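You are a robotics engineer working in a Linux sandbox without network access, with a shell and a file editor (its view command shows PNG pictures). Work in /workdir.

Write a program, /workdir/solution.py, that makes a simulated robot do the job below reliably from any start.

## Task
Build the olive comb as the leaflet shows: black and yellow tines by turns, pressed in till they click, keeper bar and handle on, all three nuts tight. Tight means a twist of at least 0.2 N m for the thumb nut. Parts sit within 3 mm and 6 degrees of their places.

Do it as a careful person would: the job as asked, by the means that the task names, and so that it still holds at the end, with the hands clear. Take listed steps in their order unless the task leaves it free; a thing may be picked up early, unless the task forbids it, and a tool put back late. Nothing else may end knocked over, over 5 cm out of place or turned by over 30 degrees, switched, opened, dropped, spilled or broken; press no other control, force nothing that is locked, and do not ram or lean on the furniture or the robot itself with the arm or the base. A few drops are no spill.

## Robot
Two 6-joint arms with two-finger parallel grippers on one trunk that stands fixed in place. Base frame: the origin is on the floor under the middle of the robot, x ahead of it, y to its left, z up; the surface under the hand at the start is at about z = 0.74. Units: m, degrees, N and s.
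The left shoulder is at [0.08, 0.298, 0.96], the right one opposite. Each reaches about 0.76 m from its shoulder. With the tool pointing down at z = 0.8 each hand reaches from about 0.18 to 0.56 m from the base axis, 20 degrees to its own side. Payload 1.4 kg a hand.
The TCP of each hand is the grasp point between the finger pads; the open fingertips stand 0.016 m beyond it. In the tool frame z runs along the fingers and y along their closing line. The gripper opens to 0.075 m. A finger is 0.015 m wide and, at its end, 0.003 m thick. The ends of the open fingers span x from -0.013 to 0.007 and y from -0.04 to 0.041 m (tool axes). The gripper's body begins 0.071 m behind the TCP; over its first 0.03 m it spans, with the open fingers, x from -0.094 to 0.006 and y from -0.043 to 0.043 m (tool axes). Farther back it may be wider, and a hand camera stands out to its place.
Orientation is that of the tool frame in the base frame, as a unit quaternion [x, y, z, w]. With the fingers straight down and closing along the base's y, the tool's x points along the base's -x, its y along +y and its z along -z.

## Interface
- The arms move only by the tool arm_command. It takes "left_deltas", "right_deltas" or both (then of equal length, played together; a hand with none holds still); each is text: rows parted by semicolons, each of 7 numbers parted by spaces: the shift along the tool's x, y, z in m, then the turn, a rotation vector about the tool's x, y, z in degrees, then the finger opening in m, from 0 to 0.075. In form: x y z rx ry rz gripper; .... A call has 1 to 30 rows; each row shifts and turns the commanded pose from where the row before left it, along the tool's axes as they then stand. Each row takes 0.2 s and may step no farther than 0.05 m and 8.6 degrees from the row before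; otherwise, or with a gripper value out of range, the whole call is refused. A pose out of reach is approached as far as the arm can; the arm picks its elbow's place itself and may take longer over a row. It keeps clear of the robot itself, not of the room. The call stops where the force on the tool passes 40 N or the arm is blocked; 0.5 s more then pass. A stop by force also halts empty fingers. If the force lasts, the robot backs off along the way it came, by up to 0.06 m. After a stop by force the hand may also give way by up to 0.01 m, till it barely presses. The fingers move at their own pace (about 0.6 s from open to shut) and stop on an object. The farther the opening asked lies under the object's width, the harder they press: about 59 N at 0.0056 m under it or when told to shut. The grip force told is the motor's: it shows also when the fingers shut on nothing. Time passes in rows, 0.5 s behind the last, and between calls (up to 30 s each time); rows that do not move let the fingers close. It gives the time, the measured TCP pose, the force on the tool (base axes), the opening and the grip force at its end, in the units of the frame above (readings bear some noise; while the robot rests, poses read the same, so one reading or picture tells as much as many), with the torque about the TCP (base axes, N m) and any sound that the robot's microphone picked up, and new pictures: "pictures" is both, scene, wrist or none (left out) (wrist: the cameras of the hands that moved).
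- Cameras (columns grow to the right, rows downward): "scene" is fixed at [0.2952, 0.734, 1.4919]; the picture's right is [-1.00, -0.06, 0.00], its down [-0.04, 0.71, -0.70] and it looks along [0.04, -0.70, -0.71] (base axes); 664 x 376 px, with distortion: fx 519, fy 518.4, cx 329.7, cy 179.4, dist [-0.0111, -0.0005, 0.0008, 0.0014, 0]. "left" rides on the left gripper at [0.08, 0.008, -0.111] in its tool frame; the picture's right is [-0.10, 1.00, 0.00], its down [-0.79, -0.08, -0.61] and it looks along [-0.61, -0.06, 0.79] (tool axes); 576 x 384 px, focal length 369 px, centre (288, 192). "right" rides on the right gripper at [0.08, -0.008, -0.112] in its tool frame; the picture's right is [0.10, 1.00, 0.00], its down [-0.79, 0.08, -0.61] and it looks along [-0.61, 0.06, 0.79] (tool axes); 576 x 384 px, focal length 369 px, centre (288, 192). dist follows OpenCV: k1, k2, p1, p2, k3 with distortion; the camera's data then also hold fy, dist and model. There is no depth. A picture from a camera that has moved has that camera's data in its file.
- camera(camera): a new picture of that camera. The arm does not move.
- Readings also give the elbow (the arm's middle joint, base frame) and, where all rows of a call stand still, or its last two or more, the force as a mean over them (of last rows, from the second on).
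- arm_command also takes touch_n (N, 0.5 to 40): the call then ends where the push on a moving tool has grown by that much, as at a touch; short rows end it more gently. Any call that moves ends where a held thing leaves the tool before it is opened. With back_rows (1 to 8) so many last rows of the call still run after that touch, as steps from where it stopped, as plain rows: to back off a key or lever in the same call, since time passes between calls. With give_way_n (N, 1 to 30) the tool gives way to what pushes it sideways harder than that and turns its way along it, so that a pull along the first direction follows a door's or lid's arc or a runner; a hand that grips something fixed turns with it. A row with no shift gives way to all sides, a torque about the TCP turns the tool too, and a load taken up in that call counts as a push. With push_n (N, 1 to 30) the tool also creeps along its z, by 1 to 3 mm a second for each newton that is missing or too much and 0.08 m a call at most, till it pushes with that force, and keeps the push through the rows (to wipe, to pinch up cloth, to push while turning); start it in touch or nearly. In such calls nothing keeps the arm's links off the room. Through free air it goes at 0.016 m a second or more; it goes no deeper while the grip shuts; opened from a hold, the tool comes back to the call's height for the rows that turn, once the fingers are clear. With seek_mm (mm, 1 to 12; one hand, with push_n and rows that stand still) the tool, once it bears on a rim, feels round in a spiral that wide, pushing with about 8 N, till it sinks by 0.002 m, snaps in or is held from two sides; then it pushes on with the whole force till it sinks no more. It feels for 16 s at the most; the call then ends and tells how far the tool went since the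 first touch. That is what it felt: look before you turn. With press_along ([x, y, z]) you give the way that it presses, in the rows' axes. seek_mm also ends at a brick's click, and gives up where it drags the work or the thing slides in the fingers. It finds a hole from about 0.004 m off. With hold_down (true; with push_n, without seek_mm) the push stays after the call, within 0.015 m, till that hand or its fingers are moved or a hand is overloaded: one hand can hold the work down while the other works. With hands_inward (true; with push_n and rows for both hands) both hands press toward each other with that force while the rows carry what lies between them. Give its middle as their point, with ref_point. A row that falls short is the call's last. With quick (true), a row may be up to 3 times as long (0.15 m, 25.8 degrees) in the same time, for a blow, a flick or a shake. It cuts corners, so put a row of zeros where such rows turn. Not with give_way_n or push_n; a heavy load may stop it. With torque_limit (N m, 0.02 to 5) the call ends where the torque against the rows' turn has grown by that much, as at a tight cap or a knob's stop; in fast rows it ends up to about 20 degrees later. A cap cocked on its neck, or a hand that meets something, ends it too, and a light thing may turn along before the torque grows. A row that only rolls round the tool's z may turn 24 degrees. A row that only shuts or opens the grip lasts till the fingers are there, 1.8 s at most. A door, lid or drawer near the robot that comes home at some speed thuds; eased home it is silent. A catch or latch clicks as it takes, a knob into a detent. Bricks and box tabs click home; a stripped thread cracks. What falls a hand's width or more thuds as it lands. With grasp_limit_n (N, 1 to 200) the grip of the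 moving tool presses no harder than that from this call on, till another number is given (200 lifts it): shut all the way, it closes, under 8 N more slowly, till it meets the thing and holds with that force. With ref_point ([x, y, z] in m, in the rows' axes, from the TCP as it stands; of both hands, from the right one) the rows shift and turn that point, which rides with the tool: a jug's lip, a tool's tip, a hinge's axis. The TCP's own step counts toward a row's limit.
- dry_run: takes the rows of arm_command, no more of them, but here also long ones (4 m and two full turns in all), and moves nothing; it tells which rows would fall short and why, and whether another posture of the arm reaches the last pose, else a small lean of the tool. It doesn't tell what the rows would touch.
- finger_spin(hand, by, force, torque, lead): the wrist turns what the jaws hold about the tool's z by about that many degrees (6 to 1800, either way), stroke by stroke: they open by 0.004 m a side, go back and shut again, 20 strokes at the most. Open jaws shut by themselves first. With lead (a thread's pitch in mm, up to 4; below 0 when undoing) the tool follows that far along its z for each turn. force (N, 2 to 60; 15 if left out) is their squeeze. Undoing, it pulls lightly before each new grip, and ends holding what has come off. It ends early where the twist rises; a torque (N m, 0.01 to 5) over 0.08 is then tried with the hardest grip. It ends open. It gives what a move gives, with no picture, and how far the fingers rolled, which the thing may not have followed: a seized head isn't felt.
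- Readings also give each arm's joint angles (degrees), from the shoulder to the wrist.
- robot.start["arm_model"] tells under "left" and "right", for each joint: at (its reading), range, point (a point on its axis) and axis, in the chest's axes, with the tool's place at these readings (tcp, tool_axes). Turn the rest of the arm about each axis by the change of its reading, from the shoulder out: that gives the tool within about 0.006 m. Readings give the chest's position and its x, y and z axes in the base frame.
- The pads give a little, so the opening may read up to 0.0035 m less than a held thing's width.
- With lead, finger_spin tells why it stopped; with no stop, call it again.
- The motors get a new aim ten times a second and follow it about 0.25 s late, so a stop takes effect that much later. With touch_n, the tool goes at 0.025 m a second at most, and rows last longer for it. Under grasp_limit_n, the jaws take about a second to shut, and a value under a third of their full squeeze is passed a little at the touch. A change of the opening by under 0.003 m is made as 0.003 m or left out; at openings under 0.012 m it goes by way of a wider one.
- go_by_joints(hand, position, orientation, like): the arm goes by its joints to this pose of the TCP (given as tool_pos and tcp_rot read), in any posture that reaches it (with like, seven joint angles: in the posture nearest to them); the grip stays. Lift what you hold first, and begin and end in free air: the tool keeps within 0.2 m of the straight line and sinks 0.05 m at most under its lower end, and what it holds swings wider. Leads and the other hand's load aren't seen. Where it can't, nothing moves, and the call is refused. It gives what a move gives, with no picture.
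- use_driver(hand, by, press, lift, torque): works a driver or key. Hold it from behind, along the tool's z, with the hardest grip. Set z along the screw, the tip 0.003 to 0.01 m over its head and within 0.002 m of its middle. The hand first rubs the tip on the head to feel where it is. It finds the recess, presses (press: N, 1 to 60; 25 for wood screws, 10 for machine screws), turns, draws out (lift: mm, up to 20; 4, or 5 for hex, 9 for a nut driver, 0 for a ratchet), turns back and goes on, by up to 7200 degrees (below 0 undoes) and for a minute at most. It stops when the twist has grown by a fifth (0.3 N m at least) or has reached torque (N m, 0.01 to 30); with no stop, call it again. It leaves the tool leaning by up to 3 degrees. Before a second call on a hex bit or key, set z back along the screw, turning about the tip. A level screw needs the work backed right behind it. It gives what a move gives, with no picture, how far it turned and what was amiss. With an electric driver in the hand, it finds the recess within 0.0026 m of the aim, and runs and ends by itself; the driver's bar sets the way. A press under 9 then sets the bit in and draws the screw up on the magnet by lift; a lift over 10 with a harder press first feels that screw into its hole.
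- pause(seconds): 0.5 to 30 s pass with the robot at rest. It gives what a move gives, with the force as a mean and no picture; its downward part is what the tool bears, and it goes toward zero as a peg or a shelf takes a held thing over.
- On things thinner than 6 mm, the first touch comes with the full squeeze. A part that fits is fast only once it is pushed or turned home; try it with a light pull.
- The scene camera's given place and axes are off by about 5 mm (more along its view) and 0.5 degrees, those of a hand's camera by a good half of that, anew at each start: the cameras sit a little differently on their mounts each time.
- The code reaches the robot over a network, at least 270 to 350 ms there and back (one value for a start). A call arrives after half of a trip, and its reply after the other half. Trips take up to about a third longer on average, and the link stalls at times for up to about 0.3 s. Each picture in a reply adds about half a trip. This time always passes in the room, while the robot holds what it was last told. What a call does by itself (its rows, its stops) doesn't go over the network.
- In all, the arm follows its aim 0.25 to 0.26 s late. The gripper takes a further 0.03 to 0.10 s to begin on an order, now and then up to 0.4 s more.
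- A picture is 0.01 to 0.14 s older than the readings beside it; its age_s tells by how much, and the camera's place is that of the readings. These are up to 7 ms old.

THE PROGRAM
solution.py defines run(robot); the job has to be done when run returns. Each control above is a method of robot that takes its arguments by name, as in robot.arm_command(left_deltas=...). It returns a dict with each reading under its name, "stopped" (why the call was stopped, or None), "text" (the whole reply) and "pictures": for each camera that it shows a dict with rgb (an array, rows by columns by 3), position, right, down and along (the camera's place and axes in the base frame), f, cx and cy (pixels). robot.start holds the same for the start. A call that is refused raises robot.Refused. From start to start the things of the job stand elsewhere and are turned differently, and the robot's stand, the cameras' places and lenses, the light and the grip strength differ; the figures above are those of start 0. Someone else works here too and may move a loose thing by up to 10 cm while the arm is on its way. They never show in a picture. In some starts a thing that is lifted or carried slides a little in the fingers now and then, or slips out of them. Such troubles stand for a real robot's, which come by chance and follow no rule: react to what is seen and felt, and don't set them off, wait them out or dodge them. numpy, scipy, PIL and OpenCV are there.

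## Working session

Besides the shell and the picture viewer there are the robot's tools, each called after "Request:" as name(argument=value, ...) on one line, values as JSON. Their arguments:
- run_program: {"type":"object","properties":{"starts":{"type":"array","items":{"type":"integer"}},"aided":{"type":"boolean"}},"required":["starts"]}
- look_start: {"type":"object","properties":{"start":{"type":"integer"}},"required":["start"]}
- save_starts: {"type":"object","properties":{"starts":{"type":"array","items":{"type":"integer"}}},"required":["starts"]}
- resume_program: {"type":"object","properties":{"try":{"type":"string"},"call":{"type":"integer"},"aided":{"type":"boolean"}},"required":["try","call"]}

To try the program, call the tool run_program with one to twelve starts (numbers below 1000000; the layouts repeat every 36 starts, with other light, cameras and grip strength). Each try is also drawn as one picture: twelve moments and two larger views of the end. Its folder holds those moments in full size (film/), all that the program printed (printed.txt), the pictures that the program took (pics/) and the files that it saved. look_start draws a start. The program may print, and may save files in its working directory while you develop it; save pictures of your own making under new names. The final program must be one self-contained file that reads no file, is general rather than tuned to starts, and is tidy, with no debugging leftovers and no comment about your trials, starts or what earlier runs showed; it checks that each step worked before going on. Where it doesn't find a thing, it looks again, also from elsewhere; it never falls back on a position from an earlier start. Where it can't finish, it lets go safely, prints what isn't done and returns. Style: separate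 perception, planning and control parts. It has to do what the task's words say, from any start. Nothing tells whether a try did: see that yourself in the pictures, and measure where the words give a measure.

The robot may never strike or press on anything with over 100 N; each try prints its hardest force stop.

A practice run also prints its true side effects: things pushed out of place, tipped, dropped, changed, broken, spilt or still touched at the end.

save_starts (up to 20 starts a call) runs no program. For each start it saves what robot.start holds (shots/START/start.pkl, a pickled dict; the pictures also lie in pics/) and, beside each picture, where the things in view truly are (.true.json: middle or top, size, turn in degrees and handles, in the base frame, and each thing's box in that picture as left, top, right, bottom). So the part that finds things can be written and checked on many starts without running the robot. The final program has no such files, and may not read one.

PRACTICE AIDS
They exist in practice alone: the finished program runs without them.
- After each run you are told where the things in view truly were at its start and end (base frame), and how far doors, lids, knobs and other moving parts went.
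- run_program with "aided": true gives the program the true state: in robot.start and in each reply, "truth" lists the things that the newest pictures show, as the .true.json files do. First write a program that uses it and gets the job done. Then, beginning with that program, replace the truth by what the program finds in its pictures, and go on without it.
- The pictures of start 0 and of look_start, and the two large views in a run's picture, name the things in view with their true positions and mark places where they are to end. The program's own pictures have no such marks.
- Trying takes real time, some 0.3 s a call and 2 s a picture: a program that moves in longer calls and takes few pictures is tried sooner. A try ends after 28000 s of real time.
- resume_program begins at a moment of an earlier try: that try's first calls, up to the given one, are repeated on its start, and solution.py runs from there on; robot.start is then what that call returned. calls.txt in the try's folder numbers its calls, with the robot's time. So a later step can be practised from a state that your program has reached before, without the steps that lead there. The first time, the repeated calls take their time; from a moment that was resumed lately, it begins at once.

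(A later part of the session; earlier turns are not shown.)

```bash
cd /workdir && ls && wc -l src/* && cat src/e_grips.py
```

```text
build.py
dev
k0.py
mont.py
pics
runs
shots
solution.py
src
src_v0
src_v1
src_v2
src_v3
src_v4
src_v5_holdpart
src_v6
start0
tab.py
v
   208 src/a_geometry.py
   297 src/b_shapes.py
   670 src/c_perception.py
   158 src/d_planning.py
   438 src/e_grips.py
   194 src/f_control.py
   553 src/g_job.py
  2518 total


# =============================================================================================
# Planning: grips
# =============================================================================================

TAKING, LEAVING = 16 * MM, 9 * MM       # how much wider than a thing the fingers open


@dataclass(frozen=True, eq=False)
class Step:
    """A part and its seat in the head's frame."""
    name: str
    seat: np.ndarray
    rise: float         # how far above the seat it begins to engage
    enough: float       # nearer to the seat than this, it has found its way
    wrings: int = 0     # hard turns for a nut; in the first ones much of the twist is mere rubbing


class Grips:
    """The ways to hold a thing: tool poses in its frame, for each grip and each turn about its z
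    that leaves the thing alike."""

    def __init__(self, shape, turns, grips):
        grips = [(tool, width, *rest) for tool, width, *rest in grips
                 if room(hand_shape(round((width + LEAVING) / MM)), tool, shape.cloud) > 2 * MM]
        self.turns = np.array([turn(z=2 * np.pi * i / turns) for i in range(turns)])
        tools, self.widths, self.costs, self.for_fitting = map(np.array, zip(*grips))
        self.tools = self.turns @ tools[:, None]


def grips_at(points, width, depth, headings, leans, best_lean=0, cost=0.0, for_fitting=True):
    """Grips whose pads meet the thing beside a point, `depth` beyond the TCP (mm, degrees).

    Those that lean much serve only to fetch a thing from afar, and not to fit it.
    """
    return [(shift(*np.array(point) * MM) @ leaning(heading * DEG, lean * DEG)
             @ shift(z=-depth * MM), width * MM, cost + ((lean - best_lean) / 40)**2,
             for_fitting and lean - best_lean < 25)
            for point, heading, lean in grid(points, headings, leans)]


def tine_grips(height):
    """Grips for a tine that stands, and for one that has fallen."""
    fallen = [(0, 0, 32)]
    return (grips_at([(0, 0, height)], 9.4, 3, [0], (6, 14, 22, 30, 38, 46), 22)
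            + grips_at(fallen, 9.4, 14.5, [0], (56, 125, 138), 90, 2)
            + grips_at(fallen, 9.4, 12.5, [0], (70, 90, 110), 90, 2)
            + grips_at(fallen, 9.4, 14.5, [0], (-42, -55), -60, 3)
            + grips_at(fallen, 9.4, 12.5, [0], (-70, -90), -90, 2))


LEANS = (-10, 0, 10, 20, 30, 40, 48)
BLOCKS = [(143, 0, 21), (-143, 0, 21)]
GRIPS = {name: Grips(SHAPES[name], turns, grips) for name, turns, grips in [
    ("head", 1, grips_at([(0, -73, 10)], 32, 10.5, (90, -90), LEANS)
     + grips_at([(0, -80, 12.5)], 32, 13, [90], [53], cost=1)
     + grips_at(BLOCKS, 25, 10.5, (0, 180), LEANS, cost=6)
     + grips_at(BLOCKS, 31, 10.5, (90, -90), LEANS, cost=2)
     + grips_at([(0, 0, 18.5)], 18.2, 11.5, (0, 180), (-10, 0, 10, 20, 30))),
    ("bar", 2, grips_at([(0, 0, 6.5)], 24, 11.5, [0], (-6, 0, 6, 12))
     + grips_at([(0, 0, 6.5)], 24, 14, [0], (24, 36, 46))
     + grips_at([(-60, 0, 6.5), (60, 0, 6.5)], 24, 11.5, [0], (-10, 0, 10), 0, 4, False)
     + grips_at([(-120, 0, 6.5), (120, 0, 6.5)], 24, 11.5, [0], (-10, 0, 10), 0, 8, False)),
    ("handle", 1, grips_at([(0, 22, 13)], 26, 7, [90], (-10, 0, 10))
     + grips_at([(0, 22, 13)], 26, 7, [-90], (10, 20, 30), 15)
     + grips_at([(0, 22, 13), (0, -5, 13)], 26, 7, (90, -90), (-30, -20, *LEANS), 0, 0, False)),
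    *[(name, 24, grips_at([(0, 0, 11.5)], 27, 9.5, [0], LEANS, 10)
       + grips_at([(0, 0, 12.5)], 27, 13, [0], [53], 10)) for name in NUTS],
    *[(name, 24, tine_grips(40 if colour == YELLOW else 56)) for name, colour in TINES.items()]]}
GRIPS["end"] = Grips(SHAPES["head"], 2,
                     grips_at([(143, 0, 33)], 41, 11.5, (0, 180), (-30, -20, *LEANS)))


def crowding(name, place, points, wider):
    """What the nearness of points and table costs each way to hold a thing: [grip, turn]."""
    grips = GRIPS[name]
    points = points[length(points - place[:3, 3]) < 0.35]
    clear = np.zeros(grips.tools.shape[:2])
    for grip, tools in enumerate(place @ grips.tools):
        hand = hand_shape(round(grips.widths[grip] / MM), round(wider / MM))
        over_table = apply(tools, hand.corners)[..., 2].min(1) > TABLE_Z
        for index in np.flatnonzero(over_table & (abs(tools[:, 2, 1]) < 0.3)):
            clear[grip, index] = room(hand, tools[index], points)
    return np.where(clear > 2 * MM, 3 * ramp(clear, 10 * MM, 0)**2, np.inf)


def hold_costs(world, name, places, crowded, reserve, rise=0.0):
    """What it costs to hold a thing at these places and above them: [place, side, grip, turn]."""
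    grips = GRIPS[name]
    costs = np.full((len(places), len(SIDES), *crowded.shape), np.inf, np.float32)
    free = np.isfinite(crowded) & (grips.for_fitting[:, None] | (rise == 0))
    tools = places[:, None] @ grips.tools[free]
    own = (crowded + grips.costs[:, None] / 2)[free]
    for index, side in enumerate(SIDES):
        costs[:, index, free] = own + np.max([effort(world, side, shift(z=z) @ tools, reserve)
                                              for z in {0.0, rise}], 0)
    return costs


def costs_at(world, name, place, wider, rise=0.0, reserve=SCANT):
    """What it costs to hold a thing at one place among the other things: [side, grip, turn]."""
    crowded = crowding(name, place, obstacles(moved(world, name, place), [name]), wider)
    return hold_costs(world, name, place[None], crowded, reserve, rise)[0]


def taking_costs(world, name, reserve=SCANT):
    """What it costs to take a thing from where it is."""
    rise = LIFT * (world.parent[name] == "rack")
    return costs_at(world, name, world.pose(name), TAKING, rise, reserve)


def cheapest(costs):
    """The index of the least cost, or None if all are infinite."""
    return np.unravel_index(costs.argmin(), costs.shape) if np.isfinite(costs).any() else None


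def plan_grip(world, name, target, rise=0.0):
    """The (side, grip, turn) with which to take a thing that is to go to a target, or None."""
    leaving = costs_at(world, name, target, LEAVING, rise).min(-1, keepdims=True)
    return cheapest(taking_costs(world, name) + leaving)


def can_take(world, name, reserve=SCANT):
    return bool(cheapest(taking_costs(world, name, reserve)))


STROKES = {8: 0.0, 6: 0.7, 4: 2.0}      # a stroke's length in turns of a nut's grips, and its cost
TURNING_HAND = np.array([point for point in grid(*[range(-120, 121, 15)] * 2, range(15, 240, 15))
                         if np.hypot(*point[:2]) <= min(30 + point[2], 120)]) * MM


def stroke_costs(holding):
    """From the costs of holding a nut, those of turning it clockwise: [..., stroke].

    Short of its end, a stroke has to pass a hold with the fingertips over the part under the nut.
    """
    tools = GRIPS[NUTS[0]].tools
    holding = holding + 25 * (1 + tools[..., 2, 2])     # a leaning hand feels less
    crosswise = np.where(abs(tools[..., 0, 1]) > 0.7, 0, np.inf)
    return np.stack([cost + np.max([np.roll(holding, i, -1) for i in range(count + 1)], 0)
                     + np.min([np.roll(crosswise, i, -1) for i in range(count - 1)], 0)
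                     for count, cost in STROKES.items()], -1)


def steadying_costs(world, seat, places, reserve, without=()):
    """What it costs the other hand to steady an end of the head at these places, while a nut is
    turned on a seat: [place, side that turns, grip, end]. Each hand keeps to its own side."""
    head = world.pose("head")
    points = np.vstack([obstacles(world, without), apply(head @ seat, TURNING_HAND)])
    costs = hold_costs(world, "end", places, crowding("end", head, points, 0), reserve)
    leftward = places[:, 1, :3] @ unit((GRIPS["end"].tools[0] - seat)[:, :3, 3]).T
    return np.where(np.stack([leftward, -leftward], 1)[:, :, None] > 0.35, costs, np.inf)[:, ::-1]


def plan_stroke(world, step):
    """The side, first hold and angle of a stroke that turns a nut, and where on the head the other
    hand has to be; or None."""
    head = world.pose("head")
    steadying = steadying_costs(world, step.seat, head[None], SCANT)[0]
    choice = cheapest(stroke_costs(costs_at(world, step.name, head @ step.seat, LEAVING)
                                   + steadying.min((1, 2), keepdims=True)))
    if choice is None:
        return None
    side, grip, first, stroke = choice
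    return (SIDES[side], GRIPS[step.name].tools[grip, first], list(STROKES)[stroke] * 15 * DEG,
            GRIPS["end"].tools[cheapest(steadying[side])])


# =============================================================================================
# Planning: places on the table
# =============================================================================================

FINGER_ROOM = 25 * MM
SETTING_DOWN = 7 * MM           # by which the head may miss its place


def moved(world, name, place, parent=None):
    """The world as it will be with a thing in another place."""
    then = world.fork()
    then.put(name, place, parent=parent)
    return then


def foreseen(world, station, steps):
    """The world as it will be with the head at a station and these steps done."""
    then = moved(world, "head", station)
    for step in steps:
        then.put(step.name, step.seat, parent="head")
    return then


def footprint(name, place=np.eye(4)):
    return thinned(apply(place, SHAPES[name].cloud) * [1, 1, 0], 12 * MM)


def outline(world, name):
    """The footprint of a thing with all that is on it, in its frame."""
    return np.vstack([footprint(part, world.relative(part, name))
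                      for part in world.family(name) if part in (name, "handle")])


def gaps(world, names, places, points):
    """How far, seen from above, points keep from these things at each of their places."""
    under = [footprint(name, world.pose(name)) for name in names if name in world.place]
    tree = cKDTree(np.vstack(under + [np.zeros((1, 3))])[:, :2])
    return tree.query(apply(places, points)[..., :2], distance_upper_bound=0.08)[0].min(-1)


def overhang(world, places, points):
    """How far points reach beyond what is known to be table, at each of their places."""
    spots = apply(places, points)[..., :2]
    return np.maximum(world.table[0] - spots, spots - world.table[1]).max((-1, -2))


def table_places(world, name, spacing, yaws):
    """Places all over the table at which a thing would be well supported."""
    xs, ys = (np.arange(low, high, spacing) for low, high in zip(*world.table))
    places = on_table(*np.transpose(grid(xs, ys, yaws))) @ LYING[name]
    return places[overhang(world, places, 0.9 * footprint(name)) < 0]


def station_costs(world, places, steps, reserve):
    """The places at which the head could stand for these steps, and what each of them costs."""
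    here = world.pose("head")
    later = foreseen(world, here, steps)

    def elsewhere():
        return (places != here).any((1, 2))

    costs = (4.0 * elsewhere() + 3 * length(places[:, :2, 3] - here[:2, 3])
             + 0.5 * abs(wrap(yaw_of(places) - yaw_of(here))))
    points = outline(later, "head")
    if later.parent["handle"] == "head":
        costs[overhang(world, places, apply(HANDLE_SEAT, np.array([[0, 20 * MM, 0]]))) > 0] = np.inf
    for name, least, enough in (("rack", 12 * MM, 40 * MM), ("leaflet", 20 * MM, 70 * MM)):
        gap = gaps(world, [name], places, points)
        costs += np.where(gap > least, 2 * ramp(gap, enough, least), np.inf)
    places, costs = places[np.isfinite(costs)], costs[np.isfinite(costs)]
    costs += 3 * ramp(overhang(world, places, np.zeros((1, 3))), -70 * MM, -15 * MM)**2
    for name in world.loose_parts():
        in_the_way = gaps(world, [name], places, points) < FINGER_ROOM
        costs[in_the_way] += 1.5 if can_take(world, name) else np.inf

    def reserves():
        return reserve + SETTING_DOWN * elsewhere()[:, None]

    def off_head(then):
        return set(SHAPES) - set(then.family("head"))

    def holding(name, seat, then, rise):
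        crowded = crowding(name, here @ seat, obstacles(then, off_head(then) | {name}), LEAVING)
        return hold_costs(world, name, places @ seat, crowded, reserves(), rise)

    def steadying(step):
        return steadying_costs(later, step.seat, places, reserves(), off_head(later)).min((2, 3)) / 4

    costs += sum(steadying(step).min(1) for step in steps if step.name in NUTS)
    for index in sorted(range(len(steps)), key=lambda i: GRIPS[steps[i].name].tools.size):
        step = steps[index]
        best = np.argsort(costs)[:min(np.isfinite(costs).sum(),
                                      2000000 // GRIPS[step.name].tools.size)]
        places, costs = places[best], costs[best]
        then = foreseen(world, here, steps[:index])
        held = holding(step.name, step.seat, then, step.rise)
        if step.name in NUTS:
            held = stroke_costs(held).min(-1) + steadying(step)[..., None, None]
        if world.parent[step.name] == "rack":
            held = (held + taking_costs(world, step.name, reserve).min(-1, keepdims=True)) / 3
        costs = costs + held.min((1, 2, 3))
    moving = (holding("head", np.eye(4), world, 0.0) + taking_costs(world, "head")).min((1, 2, 3))
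    costs = costs + elsewhere() * np.minimum(moving / 2, 6)
    return places[np.isfinite(costs)], costs[np.isfinite(costs)]


def stations(world, steps):
    """Places for the head, each with the first steps that it is good for; the best come first."""
    places = np.concatenate([world.pose("head")[None],
                             table_places(world, "head", 20 * MM, np.arange(0, 360, 10) * DEG)])
    breaks = [i for i, step in enumerate(steps) if step.name in ("bar", "handle") and i > 0]
    counts = sorted({len(steps), *breaks}, reverse=True)
    for reserve, count in dict.fromkeys(grid((AMPLE, SCANT), counts) + grid((AMPLE, SCANT), [1])):
        good, costs = station_costs(world, places, steps[:count], reserve)
        for index in np.argsort(costs)[[i for i in (0, 1, 3, 8, 20, 50) if i < len(costs)]]:
            yield good[index], steps[:count]


def halts(world, then, name, onward):
    """Free places to which a thing can go now, and from which it can go on later.

    `then` is the later world, and `onward` what each side and grip will cost at the far end.
    """
    yaws = [0] if name in NUTS else np.arange(0, 360, 20) * DEG
    places = table_places(world, name, 25 * MM, yaws)
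    others = set(SHAPES) - set(world.family(name))
    points = SHAPES[name].cloud[::5] if name in TINES else outline(world, name)
    gap = np.min([gaps(state, others, places, points) for state in (world, then)], 0)
    places, gap = places[gap > FINGER_ROOM], gap[gap > FINGER_ROOM]
    alone = crowding(name, on_table(0, 0, 0) @ LYING[name], np.zeros((1, 3)), TAKING)
    there = hold_costs(world, name, places, alone, AMPLE).min(-1)
    taken = taking_costs(world, name).min(-1)
    costs = ((there + taken).min((1, 2)) + (there + onward).min((1, 2))
             + 2 * ramp(gap, 80 * MM, 0) + length(places[:, :3, 3] - world.pose(name)[:3, 3]))
    for _ in range(12):
        if not np.isfinite(costs).any():
            break
        place = places[costs.argmin()]
        costs[length(places[:, :3, 3] - place[:3, 3]) < 40 * MM] += 1
        later = costs_at(then, name, place, TAKING).min(-1) + onward
        if cheapest(later) and plan_grip(world, name, place):
            yield place


def touches(name, way):
    """The ways to slide a thing: where to touch, from under its middle, the hold and the opening.

    The fingertips go behind it. A nut may lie too far off for that, but is light enough to go
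    along under the flat of a finger. A hand on its side can lean more, and so it reaches farther.
    """
    if name in NUTS:
        return [(shift(z=SHAPES[name].corners[:, 2].max()),
                 leaning(0, 76 * DEG) @ turn(z=roll * np.pi / 2)
                 @ shift(2 * MM, roll * (OPEN / 2 + 4 * MM), -8 * MM), OPEN) for roll in (1, -1)]
    return [(shift(*(-way * behind * MM), 7 * MM),
             leaning(0, lean * DEG) @ turn(z=roll * np.pi / 2) @ shift(z=-16 * MM),
             0 if roll else 40 * MM)
            for lean, roll in grid((0, 20, -20), [0]) + grid((30, 40, 48), (1, -1))
            for behind in (26, 36, 48, 60, 72)]


def plan_slide(world, name, reserve=SCANT):
    """The side, hold, opening and shift that slide a thing to where it can be gripped, or None."""
    place, others = world.pose(name), set(SHAPES) - {name}
    side, around = nearer_side(place[:3, 3]), obstacles(world, [name])
    way = unit(np.array([0.45, ARM_BASE[side][1, 3]]) - place[:2, 3])
    far = next((far for far in np.arange(20, 150, 25) * MM
                if can_take(moved(world, name, shift(*(way * far)) @ place), name, reserve)), None)
    if far is None:
        return None
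    slide = shift(*(way * (far + 20 * MM)))
    passed = between(place, slide @ place, np.linspace(0.3, 1, 6))
    if gaps(world, others, passed, footprint(name)).min() < 8 * MM:
        return None
    for aside, (touch, hold, opening) in grid((0, 12, -12, 25, -25), touches(name, way)):
        tool = shift(*place[:3, 3]) @ touch @ turn(z=bearing(side, place[:3, 3]) + aside * DEG) @ hold
        tools, hand = between(tool, slide @ tool, (0, 0.5, 1)), hand_shape(round(opening / MM))
        if (in_reach(world, side, tools, reserve).all()
                and all(room(hand, tool, around) > 8 * MM for tool in tools)
                and (name in NUTS or room(hand, tool, obstacles(world, others)) > 5 * MM)):
            return side, inverse(place) @ tool, opening, slide
    return None


def plan_clearing(world, name):
    """The (thing, place) move that lets a hand get at a thing behind it, or None."""
    def gets_at(then):
        return can_take(then, name) or plan_slide(then, name)

    for other in [*world.loose_parts(), "head"]:
        if other != name and gets_at(moved(world, other, np.eye(4))):
            for place in halts(world, world, other, 0.0):
                if gets_at(moved(world, other, place)):
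                    return other, place
    return None


def plan_arrangement(world, steps):
    """The (thing, place) moves that bring the first steps within reach, and how many of them."""
    for station, served in stations(world, steps):
        moves = moves_for(world.fork(), station, served)
        if moves is not None:
            return moves, len(served)
    raise Trouble(f"the {steps[0].name} cannot be brought to its place")


def fitting_costs(world, step):
    """What it costs each side and grip to fit a part; with an ample reserve, if any of them can."""
    for reserve in (AMPLE, SCANT):
        costs = costs_at(world, step.name, world.pose("head") @ step.seat, LEAVING, step.rise, reserve)
        if cheapest(costs) and step.name not in TINES:      # a tine cannot change hands
            break
    return costs.min(-1)


def moves_for(world, station, steps):
    """The moves that take the head to a station and have the parts at hand there, or None."""
    moves, names = [], [step.name for step in steps]
    for name in dict.fromkeys([names[0], *world.loose_parts()]):
        index = names.index(name) if name in names else len(names)
        then, onward = foreseen(world, station, steps[:index]), 0.0
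        if name in names:
            onward = fitting_costs(then, steps[index])
            if not cheapest(onward) or (name in NUTS and not plan_stroke(then, steps[index])):
                return None
        if world.parent[name] == "head":
            continue
        clear = gaps(then, then.family("head"), world.pose(name), SHAPES[name].cloud) > 15 * MM
        at_hand = {reserve: clear and (name not in names or cheapest(
            taking_costs(then, name, reserve).min(-1) + onward)) for reserve in (SCANT, AMPLE)}
        if at_hand[SCANT if name in TINES else AMPLE]:
            continue
        halt = next(halts(world, then, name, onward), None)
        if halt is not None:
            moves.append((name, halt))
            world.put(name, halt)
        elif not at_hand[SCANT]:
            return None
    if (station == world.pose("head")).all():
        return moves
    if not plan_grip(world, "head", station):
        onward = costs_at(world, "head", station, LEAVING).min(-1)
        moves.append(("head", next(halts(world, world, "head", onward), None)))
        if moves[-1][1] is None:
            return None
    return moves + [("head", station)]


def leaflet_steps(world):
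    """The parts in the leaflet's order. Of like parts, the one nearest the head comes first.

    The bar's first nut is gone over again, once the second holds the bar flat.
    """
    def nearest_first(names):
        return sorted(names, key=lambda name: length(world.relative(name, "head")[:3, 3]))

    def onto(name, stud, wrings):
        seat = shift(stud.x, stud.y, stud.seat) @ turn(z=stud.heading)
        return Step(name, seat, stud.top - stud.seat, 10 * MM, wrings)

    tines = [Step(name, shift(x, 0, SOCKET_TOP), TINE_PEG, 6.5 * MM)
             for colour, sockets in ((YELLOW, SOCKET_X[1::2]), (BLACK, SOCKET_X[::2]))
             for name, x in zip(nearest_first(t for t in TINES if TINES[t] == colour), sockets)]
    first, second, last = nearest_first(NUTS)
    return [*tines,
            Step("bar", BAR_SEAT, SOCKET_TOP + TINE_HEIGHT[BLACK] - BAR_SEAT[2, 3], 9 * MM),
            onto(first, BAR_STUDS[0], 2), onto(second, BAR_STUDS[1], 4), onto(first, BAR_STUDS[0], 2),
            Step("handle", HANDLE_SEAT, HANDLE_STUD.top - 7 * MM, 5.5 * MM),
            onto(last, HANDLE_STUD, 4)]
```

```bash
cd /workdir && cat src/d_planning.py src/f_control.py
```

```text
# =============================================================================================
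# Planning: reach, room and paths
# =============================================================================================

OPEN = 75 * MM
TRAVEL_Z = TABLE_Z + 130 * MM   # only the leaflet stands higher
LIFT = 20 * MM                  # a way between things begins and ends straight up by this much
PLINTH = np.array([0.182, 0.43, 0.867])     # the upper front corners of what the arms stand on
BULK = np.array([[-17, 0, -9], [-38, 0, -73], [80, 0, -115]]) * MM      # fingers, body, camera
OFF_PLINTH = np.array([44, 73, 23]) * MM
OFF_SHOULDER = np.array([150, 150, 110]) * MM
SCANT, AMPLE = 4 * MM, 26 * MM  # reserves of reach; a stretched arm strays from its readings
DETOURS = np.array(sorted(grid(range(-120, 121, 3), range(-30, 31, 2)),
                          key=lambda detour: np.hypot(detour[0], 8 * detour[1]))) * [MM, DEG]


def bearing(side, point):
    """The heading from an arm's base to a point."""
    return np.arctan2(point[1] - ARM_BASE[side][1, 3], point[0] - ARM_BASE[side][0, 3])


def nearer_side(point):
    return min(SIDES, key=lambda side: length(point[:2] - ARM_BASE[side][:2, 3]))


def body_room(side, joints):
    """How much nearer to the robot's own body the hand may come in these postures."""
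    spots = apply(ARM_BASE[side] @ link_frames(joints)[-1], BULK)
    return np.minimum(length((abs(spots) - PLINTH).clip(0)) - OFF_PLINTH,
                      length(spots[..., :2] - ARM_BASE[side][:2, 3]) - OFF_SHOULDER).min(-1)


def effort(world, side, tools, reserve):
    """How awkward tool poses are for an arm; infinite within a reserve of its limits."""
    joints, spare = map(np.array, world.joints_for(side, tools))
    near = (spare > 0) & (tools[..., 0, 3] < 0.42)
    spare[near] = np.minimum(spare[near], 2 * body_room(side, joints[near]))
    to_stops = np.minimum(joints - JOINT_LOW, JOINT_HIGH - joints).min(-1)
    possible = (spare > reserve) & (to_stops / DEG > np.minimum(reserve / MM, 6))
    cost = (5 * ramp(spare, 45 * MM, 0)**2 + 0.3 * (joints[..., 4] / (30 * DEG))**2
            + 0.2 * (joints[..., 5] / (60 * DEG))**2)
    for mishap in world.mishaps:
        cost = cost + 3 * np.exp(-(((tools - mishap) * [1.5, 1.5, 1.5, 25])**2).sum((-1, -2)))
    return np.where(possible, cost, np.inf)


def in_reach(world, side, tools, reserve):
    return np.isfinite(effort(world, side, tools, reserve))


def obstacles(world, without=()):
    """Points on all the things but these."""
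    return np.vstack([apply(world.pose(name), SHAPES[name].cloud) for name in world.things()
                      if name not in without] + [np.zeros((1, 3))])


def room(shape, frame, points, enough=15 * MM):
    """How far a shape at this pose keeps from these points, up to what is enough."""
    local = apply(inverse(frame), points)
    near = (local > shape.corners.min(0) - enough) & (local < shape.corners.max(0) + enough)
    return shape.distance(local[near.all(1)]).min(initial=enough)


def is_clear(world, side, tools, margin=12 * MM):
    """Whether a hand and its load keep away from all other things at all these tool poses."""
    bodies = [(world.shape(name), world.relative(name, side)) for name in world.family(side)]
    points = obstacles(world, world.family(side))
    return all(room(shape, tool @ place, points, margin) >= margin
               for tool in tools for shape, place in bodies)


def raised(world, side, tool, height):
    """The tool pose lifted till hand and load are above a height, and drawn in or tilted by as
    little as brings it within reach."""
    bulk = np.vstack([apply(world.relative(name, side), world.shape(name).corners)
                      for name in world.family(side)])
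    height = max(height, apply(tool, bulk)[:, 2].min())
    inward = unit((ARM_BASE[side] - tool)[:3, 3] * [1, 1, 0])
    for drawn, tilt in (DETOURS[:1].T, DETOURS.T):
        tools = np.tile(tool, (len(drawn), 1, 1))
        tilts = Rotation.from_rotvec(np.outer(tilt, np.cross(inward, [0, 0, 1])))
        tools[:, :3, :3] = tilts.as_matrix() @ tool[:3, :3]
        tools[:, :3, 3] += np.outer(drawn, inward)
        tools[:, 2, 3] = height - (tools[:, 2, :3] @ bulk.T).min(1)
        possible = in_reach(world, side, tools, 0.8 * SCANT)
        if possible.any():
            break
    return tools[possible.argmax()]


def straight_path(world, side, start, goal):
    """The joint readings along a straight way, without those at its start."""
    way = max(length(goal[:3, 3] - start[:3, 3]),
              0.15 * length(rotation_vector(inverse(start) @ goal)))
    shares = np.linspace(0, 1, int(way / (4 * MM)) + 2)[1:]
    return world.joints_for(side, between(start, goal, shares))[0]


def travel_path(world, side, goal, least):
    """The joint readings along three legs: up, across at the lowest clear height, and down."""
    def climb(tool, height):
        top = raised(world, side, tool, height)[2, 3] - tool[2, 3]
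        top = max(top, 0 if is_clear(world, side, [tool]) else LIFT)
        return [raised(world, side, shift(z=z) @ tool, 0) for z in np.linspace(0, top, 8)]

    for height in np.arange(least, TRAVEL_Z + 70 * MM, 20 * MM):
        up, down = climb(world.pose(side), height), climb(goal, height)[::-1]
        ends = world.joints_for(side, np.array([up[-1], down[0]]))[0]
        count = int(abs(ends[1] - ends[0]).max() / (3 * DEG)) + 3
        across = [raised(world, side, world.arm_frames(side, joints)[-1], height)
                  for joints in np.linspace(*ends, count)]
        if is_clear(world, side, across, np.interp(count, [5, 12], [12 * MM, 24 * MM])):
            break
    return [world.joints_for(side, np.array(leg))[0].clip(JOINT_LOW, JOINT_HIGH)
            for leg in (up[1:], across, [*down[:-1], goal])]


def paced(path, stride):
    """Postures along a path, at most a stride of the tool apart, easing in and out."""
    tools = np.array([link_frames(joints)[-1] for joints in path])
    steps = inverse(tools[:-1]) @ tools[1:]
    passed = np.r_[0, np.cumsum(np.maximum(length(steps[:, :3, 3]),
                                           0.3 * length(rotation_vector(steps))) + 1e-9)]
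    for count in itertools.count(1):
        rank = np.arange(count)
        strides = stride * np.minimum(1, np.minimum(0.3 * (rank + 1), 0.1 * (count - rank)**1.5))
        if strides.sum() >= passed[-1]:
            marks = np.cumsum(strides) * passed[-1] / strides.sum()
            return np.transpose([np.interp(marks, passed, column) for column in path.T])


def viewpoint(world, side, point, distance, roll=0.0):
    """A tool pose from which the hand's camera sees a point past the fingers, or None."""
    for farther, lean in itertools.product((0, 0.05, 0.1, 0.16, 0.24), (0, 12, -12, 24, 36, -24)):
        sight = CAMERA_MOUNT[side] @ shift(*(unit(np.array([0, -0.3, 1])) * (distance + farther)))
        tool = (shift(*point) @ leaning(bearing(side, point) + roll, lean * DEG)
                @ shift(*-sight[:3, 3]))
        if (tool[2, 3] > TRAVEL_Z + 20 * MM and in_reach(world, side, tool, 36 * MM)
                and is_clear(world, side, [tool], 30 * MM)):
            return raised(world, side, tool, TRAVEL_Z)
    return None


def stand_off(world, side, tool, back, aside=0.0):
    """A clear tool pose short of this one, from which the camera sees where the tool will go."""
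    towards_base = np.sign((ARM_BASE[side][:3, 3] - tool[:3, 3]) @ tool[:3, 1])
    for distance in np.arange(back, 0.2, 15 * MM):
        off = raised(world, side, tool @ shift(y=aside * towards_base, z=-distance), 0)
        if is_clear(world, side, [off]):
            break
    return off


def parking(side):
    outward = np.sign(ARM_BASE[side][1, 3])
    return shift(0.2, outward * 0.5, 1.0) @ leaning(outward * 55 * DEG, 0)


# =============================================================================================
# Control
# =============================================================================================

STIFFNESS = np.array([80, 80, 80, 40, 10, 10.0])    # N m per radian that a joint is off its aim
FULL_GRIP = 200


class Lead:
    """Learns how far each joint's aim has to be ahead of the posture that is wanted: by a bias that
    wanders, and by the joint's friction, the way that it last moved."""

    def __init__(self):
        self.way = np.zeros(6)
        self.terms = np.tile([0.0, 1.0], (6, 1))
        self.covariance = np.tile(np.diag([0.5 * DEG, 0.5])**2, (6, 1, 1))

    def factors(self, joints):
        friction = np.array([0.12, 0.05 + 0.035 * abs(sag_loads(joints)[0]), 0.15, 0.1, 0.15, 0.2])
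        return np.c_[np.ones(6), self.way * friction * DEG]

    def aims(self, now, path):
        out = []
        for joints in path:
            moving = abs(joints - now) > 0.04 * DEG
            self.way = np.where(moving, np.sign(joints - now), self.way)
            now = np.where(moving, joints, now)
            out.append(joints + (self.terms * self.factors(joints)).sum(1))
        return out

    def doubt(self, angle):
        self.covariance[:, 0, 0] += angle**2

    def learn(self, wanted, reached):
        factors = self.factors(wanted)
        shared = np.einsum("nij,nj->ni", self.covariance, factors)
        gain = shared / ((shared * factors).sum(1, keepdims=True) + (0.08 * DEG)**2)
        self.covariance -= gain[:, :, None] * shared[:, None]
        self.terms = np.clip(self.terms + gain * np.clip(wanted - reached, -DEG, DEG)[:, None],
                             [-3 * DEG, 0], [3 * DEG, 3])


def rows_through(aims, quick):
    """The shifts and turns that lead from aim to aim, none of them longer than a row may be."""
    rows = []
    for start, end in itertools.pairwise(link_frames(joints)[-1] for joints in aims):
        step = inverse(start) @ end
        size = max(length(step[:3, 3]) / 0.049, length(rotation_vector(step)) / (8.55 * DEG))
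        tools = between(start, end, np.linspace(0, 1, int(size / (3 if quick else 1)) + 2))
        steps = inverse(tools[:-1]) @ tools[1:]
        rows += list(np.c_[steps[:, :3, 3], rotation_vector(steps) / DEG])
    return rows


class Arms:
    """Turns joint paths into rows, and hands the readings on to the world."""

    def __init__(self, robot, world):
        self.robot, self.world = robot, world
        self.reply = None
        self.take_readings(robot.start)
        self.aim = dict(world.joints)
        self.lead = {side: Lead() for side in SIDES}
        self.opening = dict.fromkeys(SIDES, OPEN)
        self.clicks = 0

    def take_readings(self, reply):
        self.reply = reply
        for side in SIDES:
            angles = np.delete(reply[f"{side}_joint angles"], 2)
            coarse = link_frames((angles - READING_ZEROS) * READING_SIGNS[side] * DEG)[-1]
            rotation = Rotation.from_quat(reply[f"{side}_tcp_rot"]).as_matrix() + coarse[:3, :3]
            tool = from_axes(rotation.T, reply[f"{side}_tool_pos"])
            self.world.read_arm(side, solve_joints(inverse(ARM_BASE[side]) @ tool)[0],
                                reply[f"{side}_finger_gap"])

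    def view(self, camera, reply=None):
        view = View(camera, (reply or self.robot.camera(camera=camera))["pictures"][camera])
        if camera in SIDES:
            mount, load = self.world.mount[camera], self.world.held(camera)
            view.hide_fingers(mount, self.world.gap[camera])
            if load:
                view.cover(SHAPES[load], inverse(mount) @ self.world.place[load])
        view.classify(self.world.eye(camera))
        return view

    def play(self, side, aims, **options):
        """Send an arm through these aims. Tells whether nothing stopped it."""
        rows = rows_through([self.aim[side], *aims], options.get("quick"))
        for first in range(0, len(rows), 30):
            text = "; ".join(" ".join(f"{value:.6f}" for value in (*row, self.opening[side]))
                             for row in rows[first:first + 30])
            self.take_readings(self.robot.arm_command(**{f"{side}_deltas": text}, **options))
            self.clicks += any(sound in self.reply["text"] for sound in ("snap", "click"))
            if self.reply["stopped"] or "out of reach" in self.reply["text"]:
                self.aim[side] = self.world.joints[side]
                self.lead[side].terms[:, 0] = 0
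                self.lead[side].doubt(0.5 * DEG)
                self.mind_load(side)
                return False
        self.aim[side] = aims[-1]
        self.mind_load(side)
        return True

    def mind_load(self, side):
        name = self.world.held(side)
        if name and self.world.gap[side] < 0.5 * GRIPS[name].widths.min():
            x, y, _ = self.world.pose(name)[:3, 3]
            self.world.put(name, on_table(x, y, 0) @ LYING[name])
            raise Lost(name)

    def follow(self, side, path, free=True, **options):
        """Play a path. If it ends in free air, learn from the miss."""
        start, lead = self.world.joints[side], self.lead[side]
        lead.doubt((0.06 + 0.4 * length(path[-1] - start)) * DEG)
        arrived = self.play(side, lead.aims(start, path), **options)
        if arrived and free:
            lead.learn(path[-1], self.world.joints[side])
        return arrived

    def check(self, side, goal):
        lowest = apply(goal, self.world.shape(side).corners)[:, 2].min()
        if lowest < TABLE_Z - 6 * MM or not in_reach(self.world, side, goal, 0):
            raise Trouble(f"the {side} arm cannot go where it should")

    def park(self, side):
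        if length(self.world.pose(side)[:3, 3] - parking(side)[:3, 3]) > 60 * MM:
            self.travel(side, parking(side), alone=False)

    def travel(self, side, goal, least=TRAVEL_Z, alone=True):
        """Go over the things to a pose, no lower than a height, with the other arm out of the way."""
        self.check(side, goal)
        if alone:
            self.park(OTHER[side])
        path = [self.world.joints[side]]
        for leg, stride in zip(travel_path(self.world, side, goal, least), (24, 38, 16)):
            if abs(leg[-1] - path[-1]).max() > 0.02 * DEG:
                path += list(paced(np.vstack([path[-1], leg]), stride * MM))
        if not self.follow(side, path[1:] or path):
            raise Trouble(f"the {side} arm was stopped on its way")

    def glide(self, side, goal, stride=8 * MM, **options):
        """Move the tool in a straight line."""
        self.check(side, goal)
        path = straight_path(self.world, side, self.world.pose(side), goal)
        return self.follow(side, paced(np.vstack([self.world.joints[side], path]), stride), **options)

    def miss(self, side, goal, point=np.zeros(3)):
        """How far a point that rides with the tool is from where it would be at a goal."""
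        return (apply(self.world.pose(side), point[None]) - apply(goal, point[None]))[0]

    def settle(self, side, goal, within, point=np.zeros(3)):
        """Bring the tool to a pose, till a point that rides with it is where it should be."""
        for _ in range(5):
            if length(self.miss(side, goal, point) * [1, 1, 0.4]) < within:
                break
            self.glide(side, goal)

    def touch_down(self, side):
        """Let the tool sink till it, or what it holds, meets something."""
        tool = self.world.pose(side)
        self.glide(side, shift(z=TABLE_Z + 22 * MM - tool[2, 3]) @ tool, free=False, touch_n=6)

    def set_fingers(self, side, opening, squeeze=FULL_GRIP):
        self.opening[side] = opening
        self.lead[side].doubt(0.2 * DEG)        # the load may change
        self.play(side, [self.aim[side]] * 2, grasp_limit_n=squeeze)

    def leverage(self, side, joints, point):
        """How far the aim has to be ahead for each newton of a push down at a point."""
        twists, down = joint_twists(self.world.arm_frames(side, joints)), np.array([0, 0, -1.0])
        return twists.T @ np.r_[down, np.cross(point, down)] / STIFFNESS

    def press(self, side, point, force):
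        """Push straight down at a point and ease off again."""
        ahead = force * self.leverage(side, self.world.joints[side], point)
        shares = (0.15, 0.3, 0.45, 0.6, 0.75, 0.9, 1, 1, 1, 0.75, 0.5, 0.25, 0.1, 0)
        self.play(side, [self.aim[side] + share * ahead for share in shares])

    def bear_down(self, side, tools, point, forces, **options):
        """Go through tool poses, and push down at a point with one force, or one for each."""
        path = self.world.joints_for(side, np.array(tools))[0]
        forces = np.broadcast_to(forces, len(path))
        aims = self.lead[side].aims(self.world.joints[side], path)
        return self.play(side, [aim + force * self.leverage(side, joints, point)
                                for aim, joints, force in zip(aims, path, forces)], **options)

    def twist(self, side, point):
        """The torque (N m) that the hand puts on what it holds, clockwise round a point."""
        lever = self.world.pose(side)[:3, 3] - point
        return (self.reply[f"{side}_ft_torque"]
                + np.cross(lever, self.reply[f"{side}_contact_force"]))[2]
```

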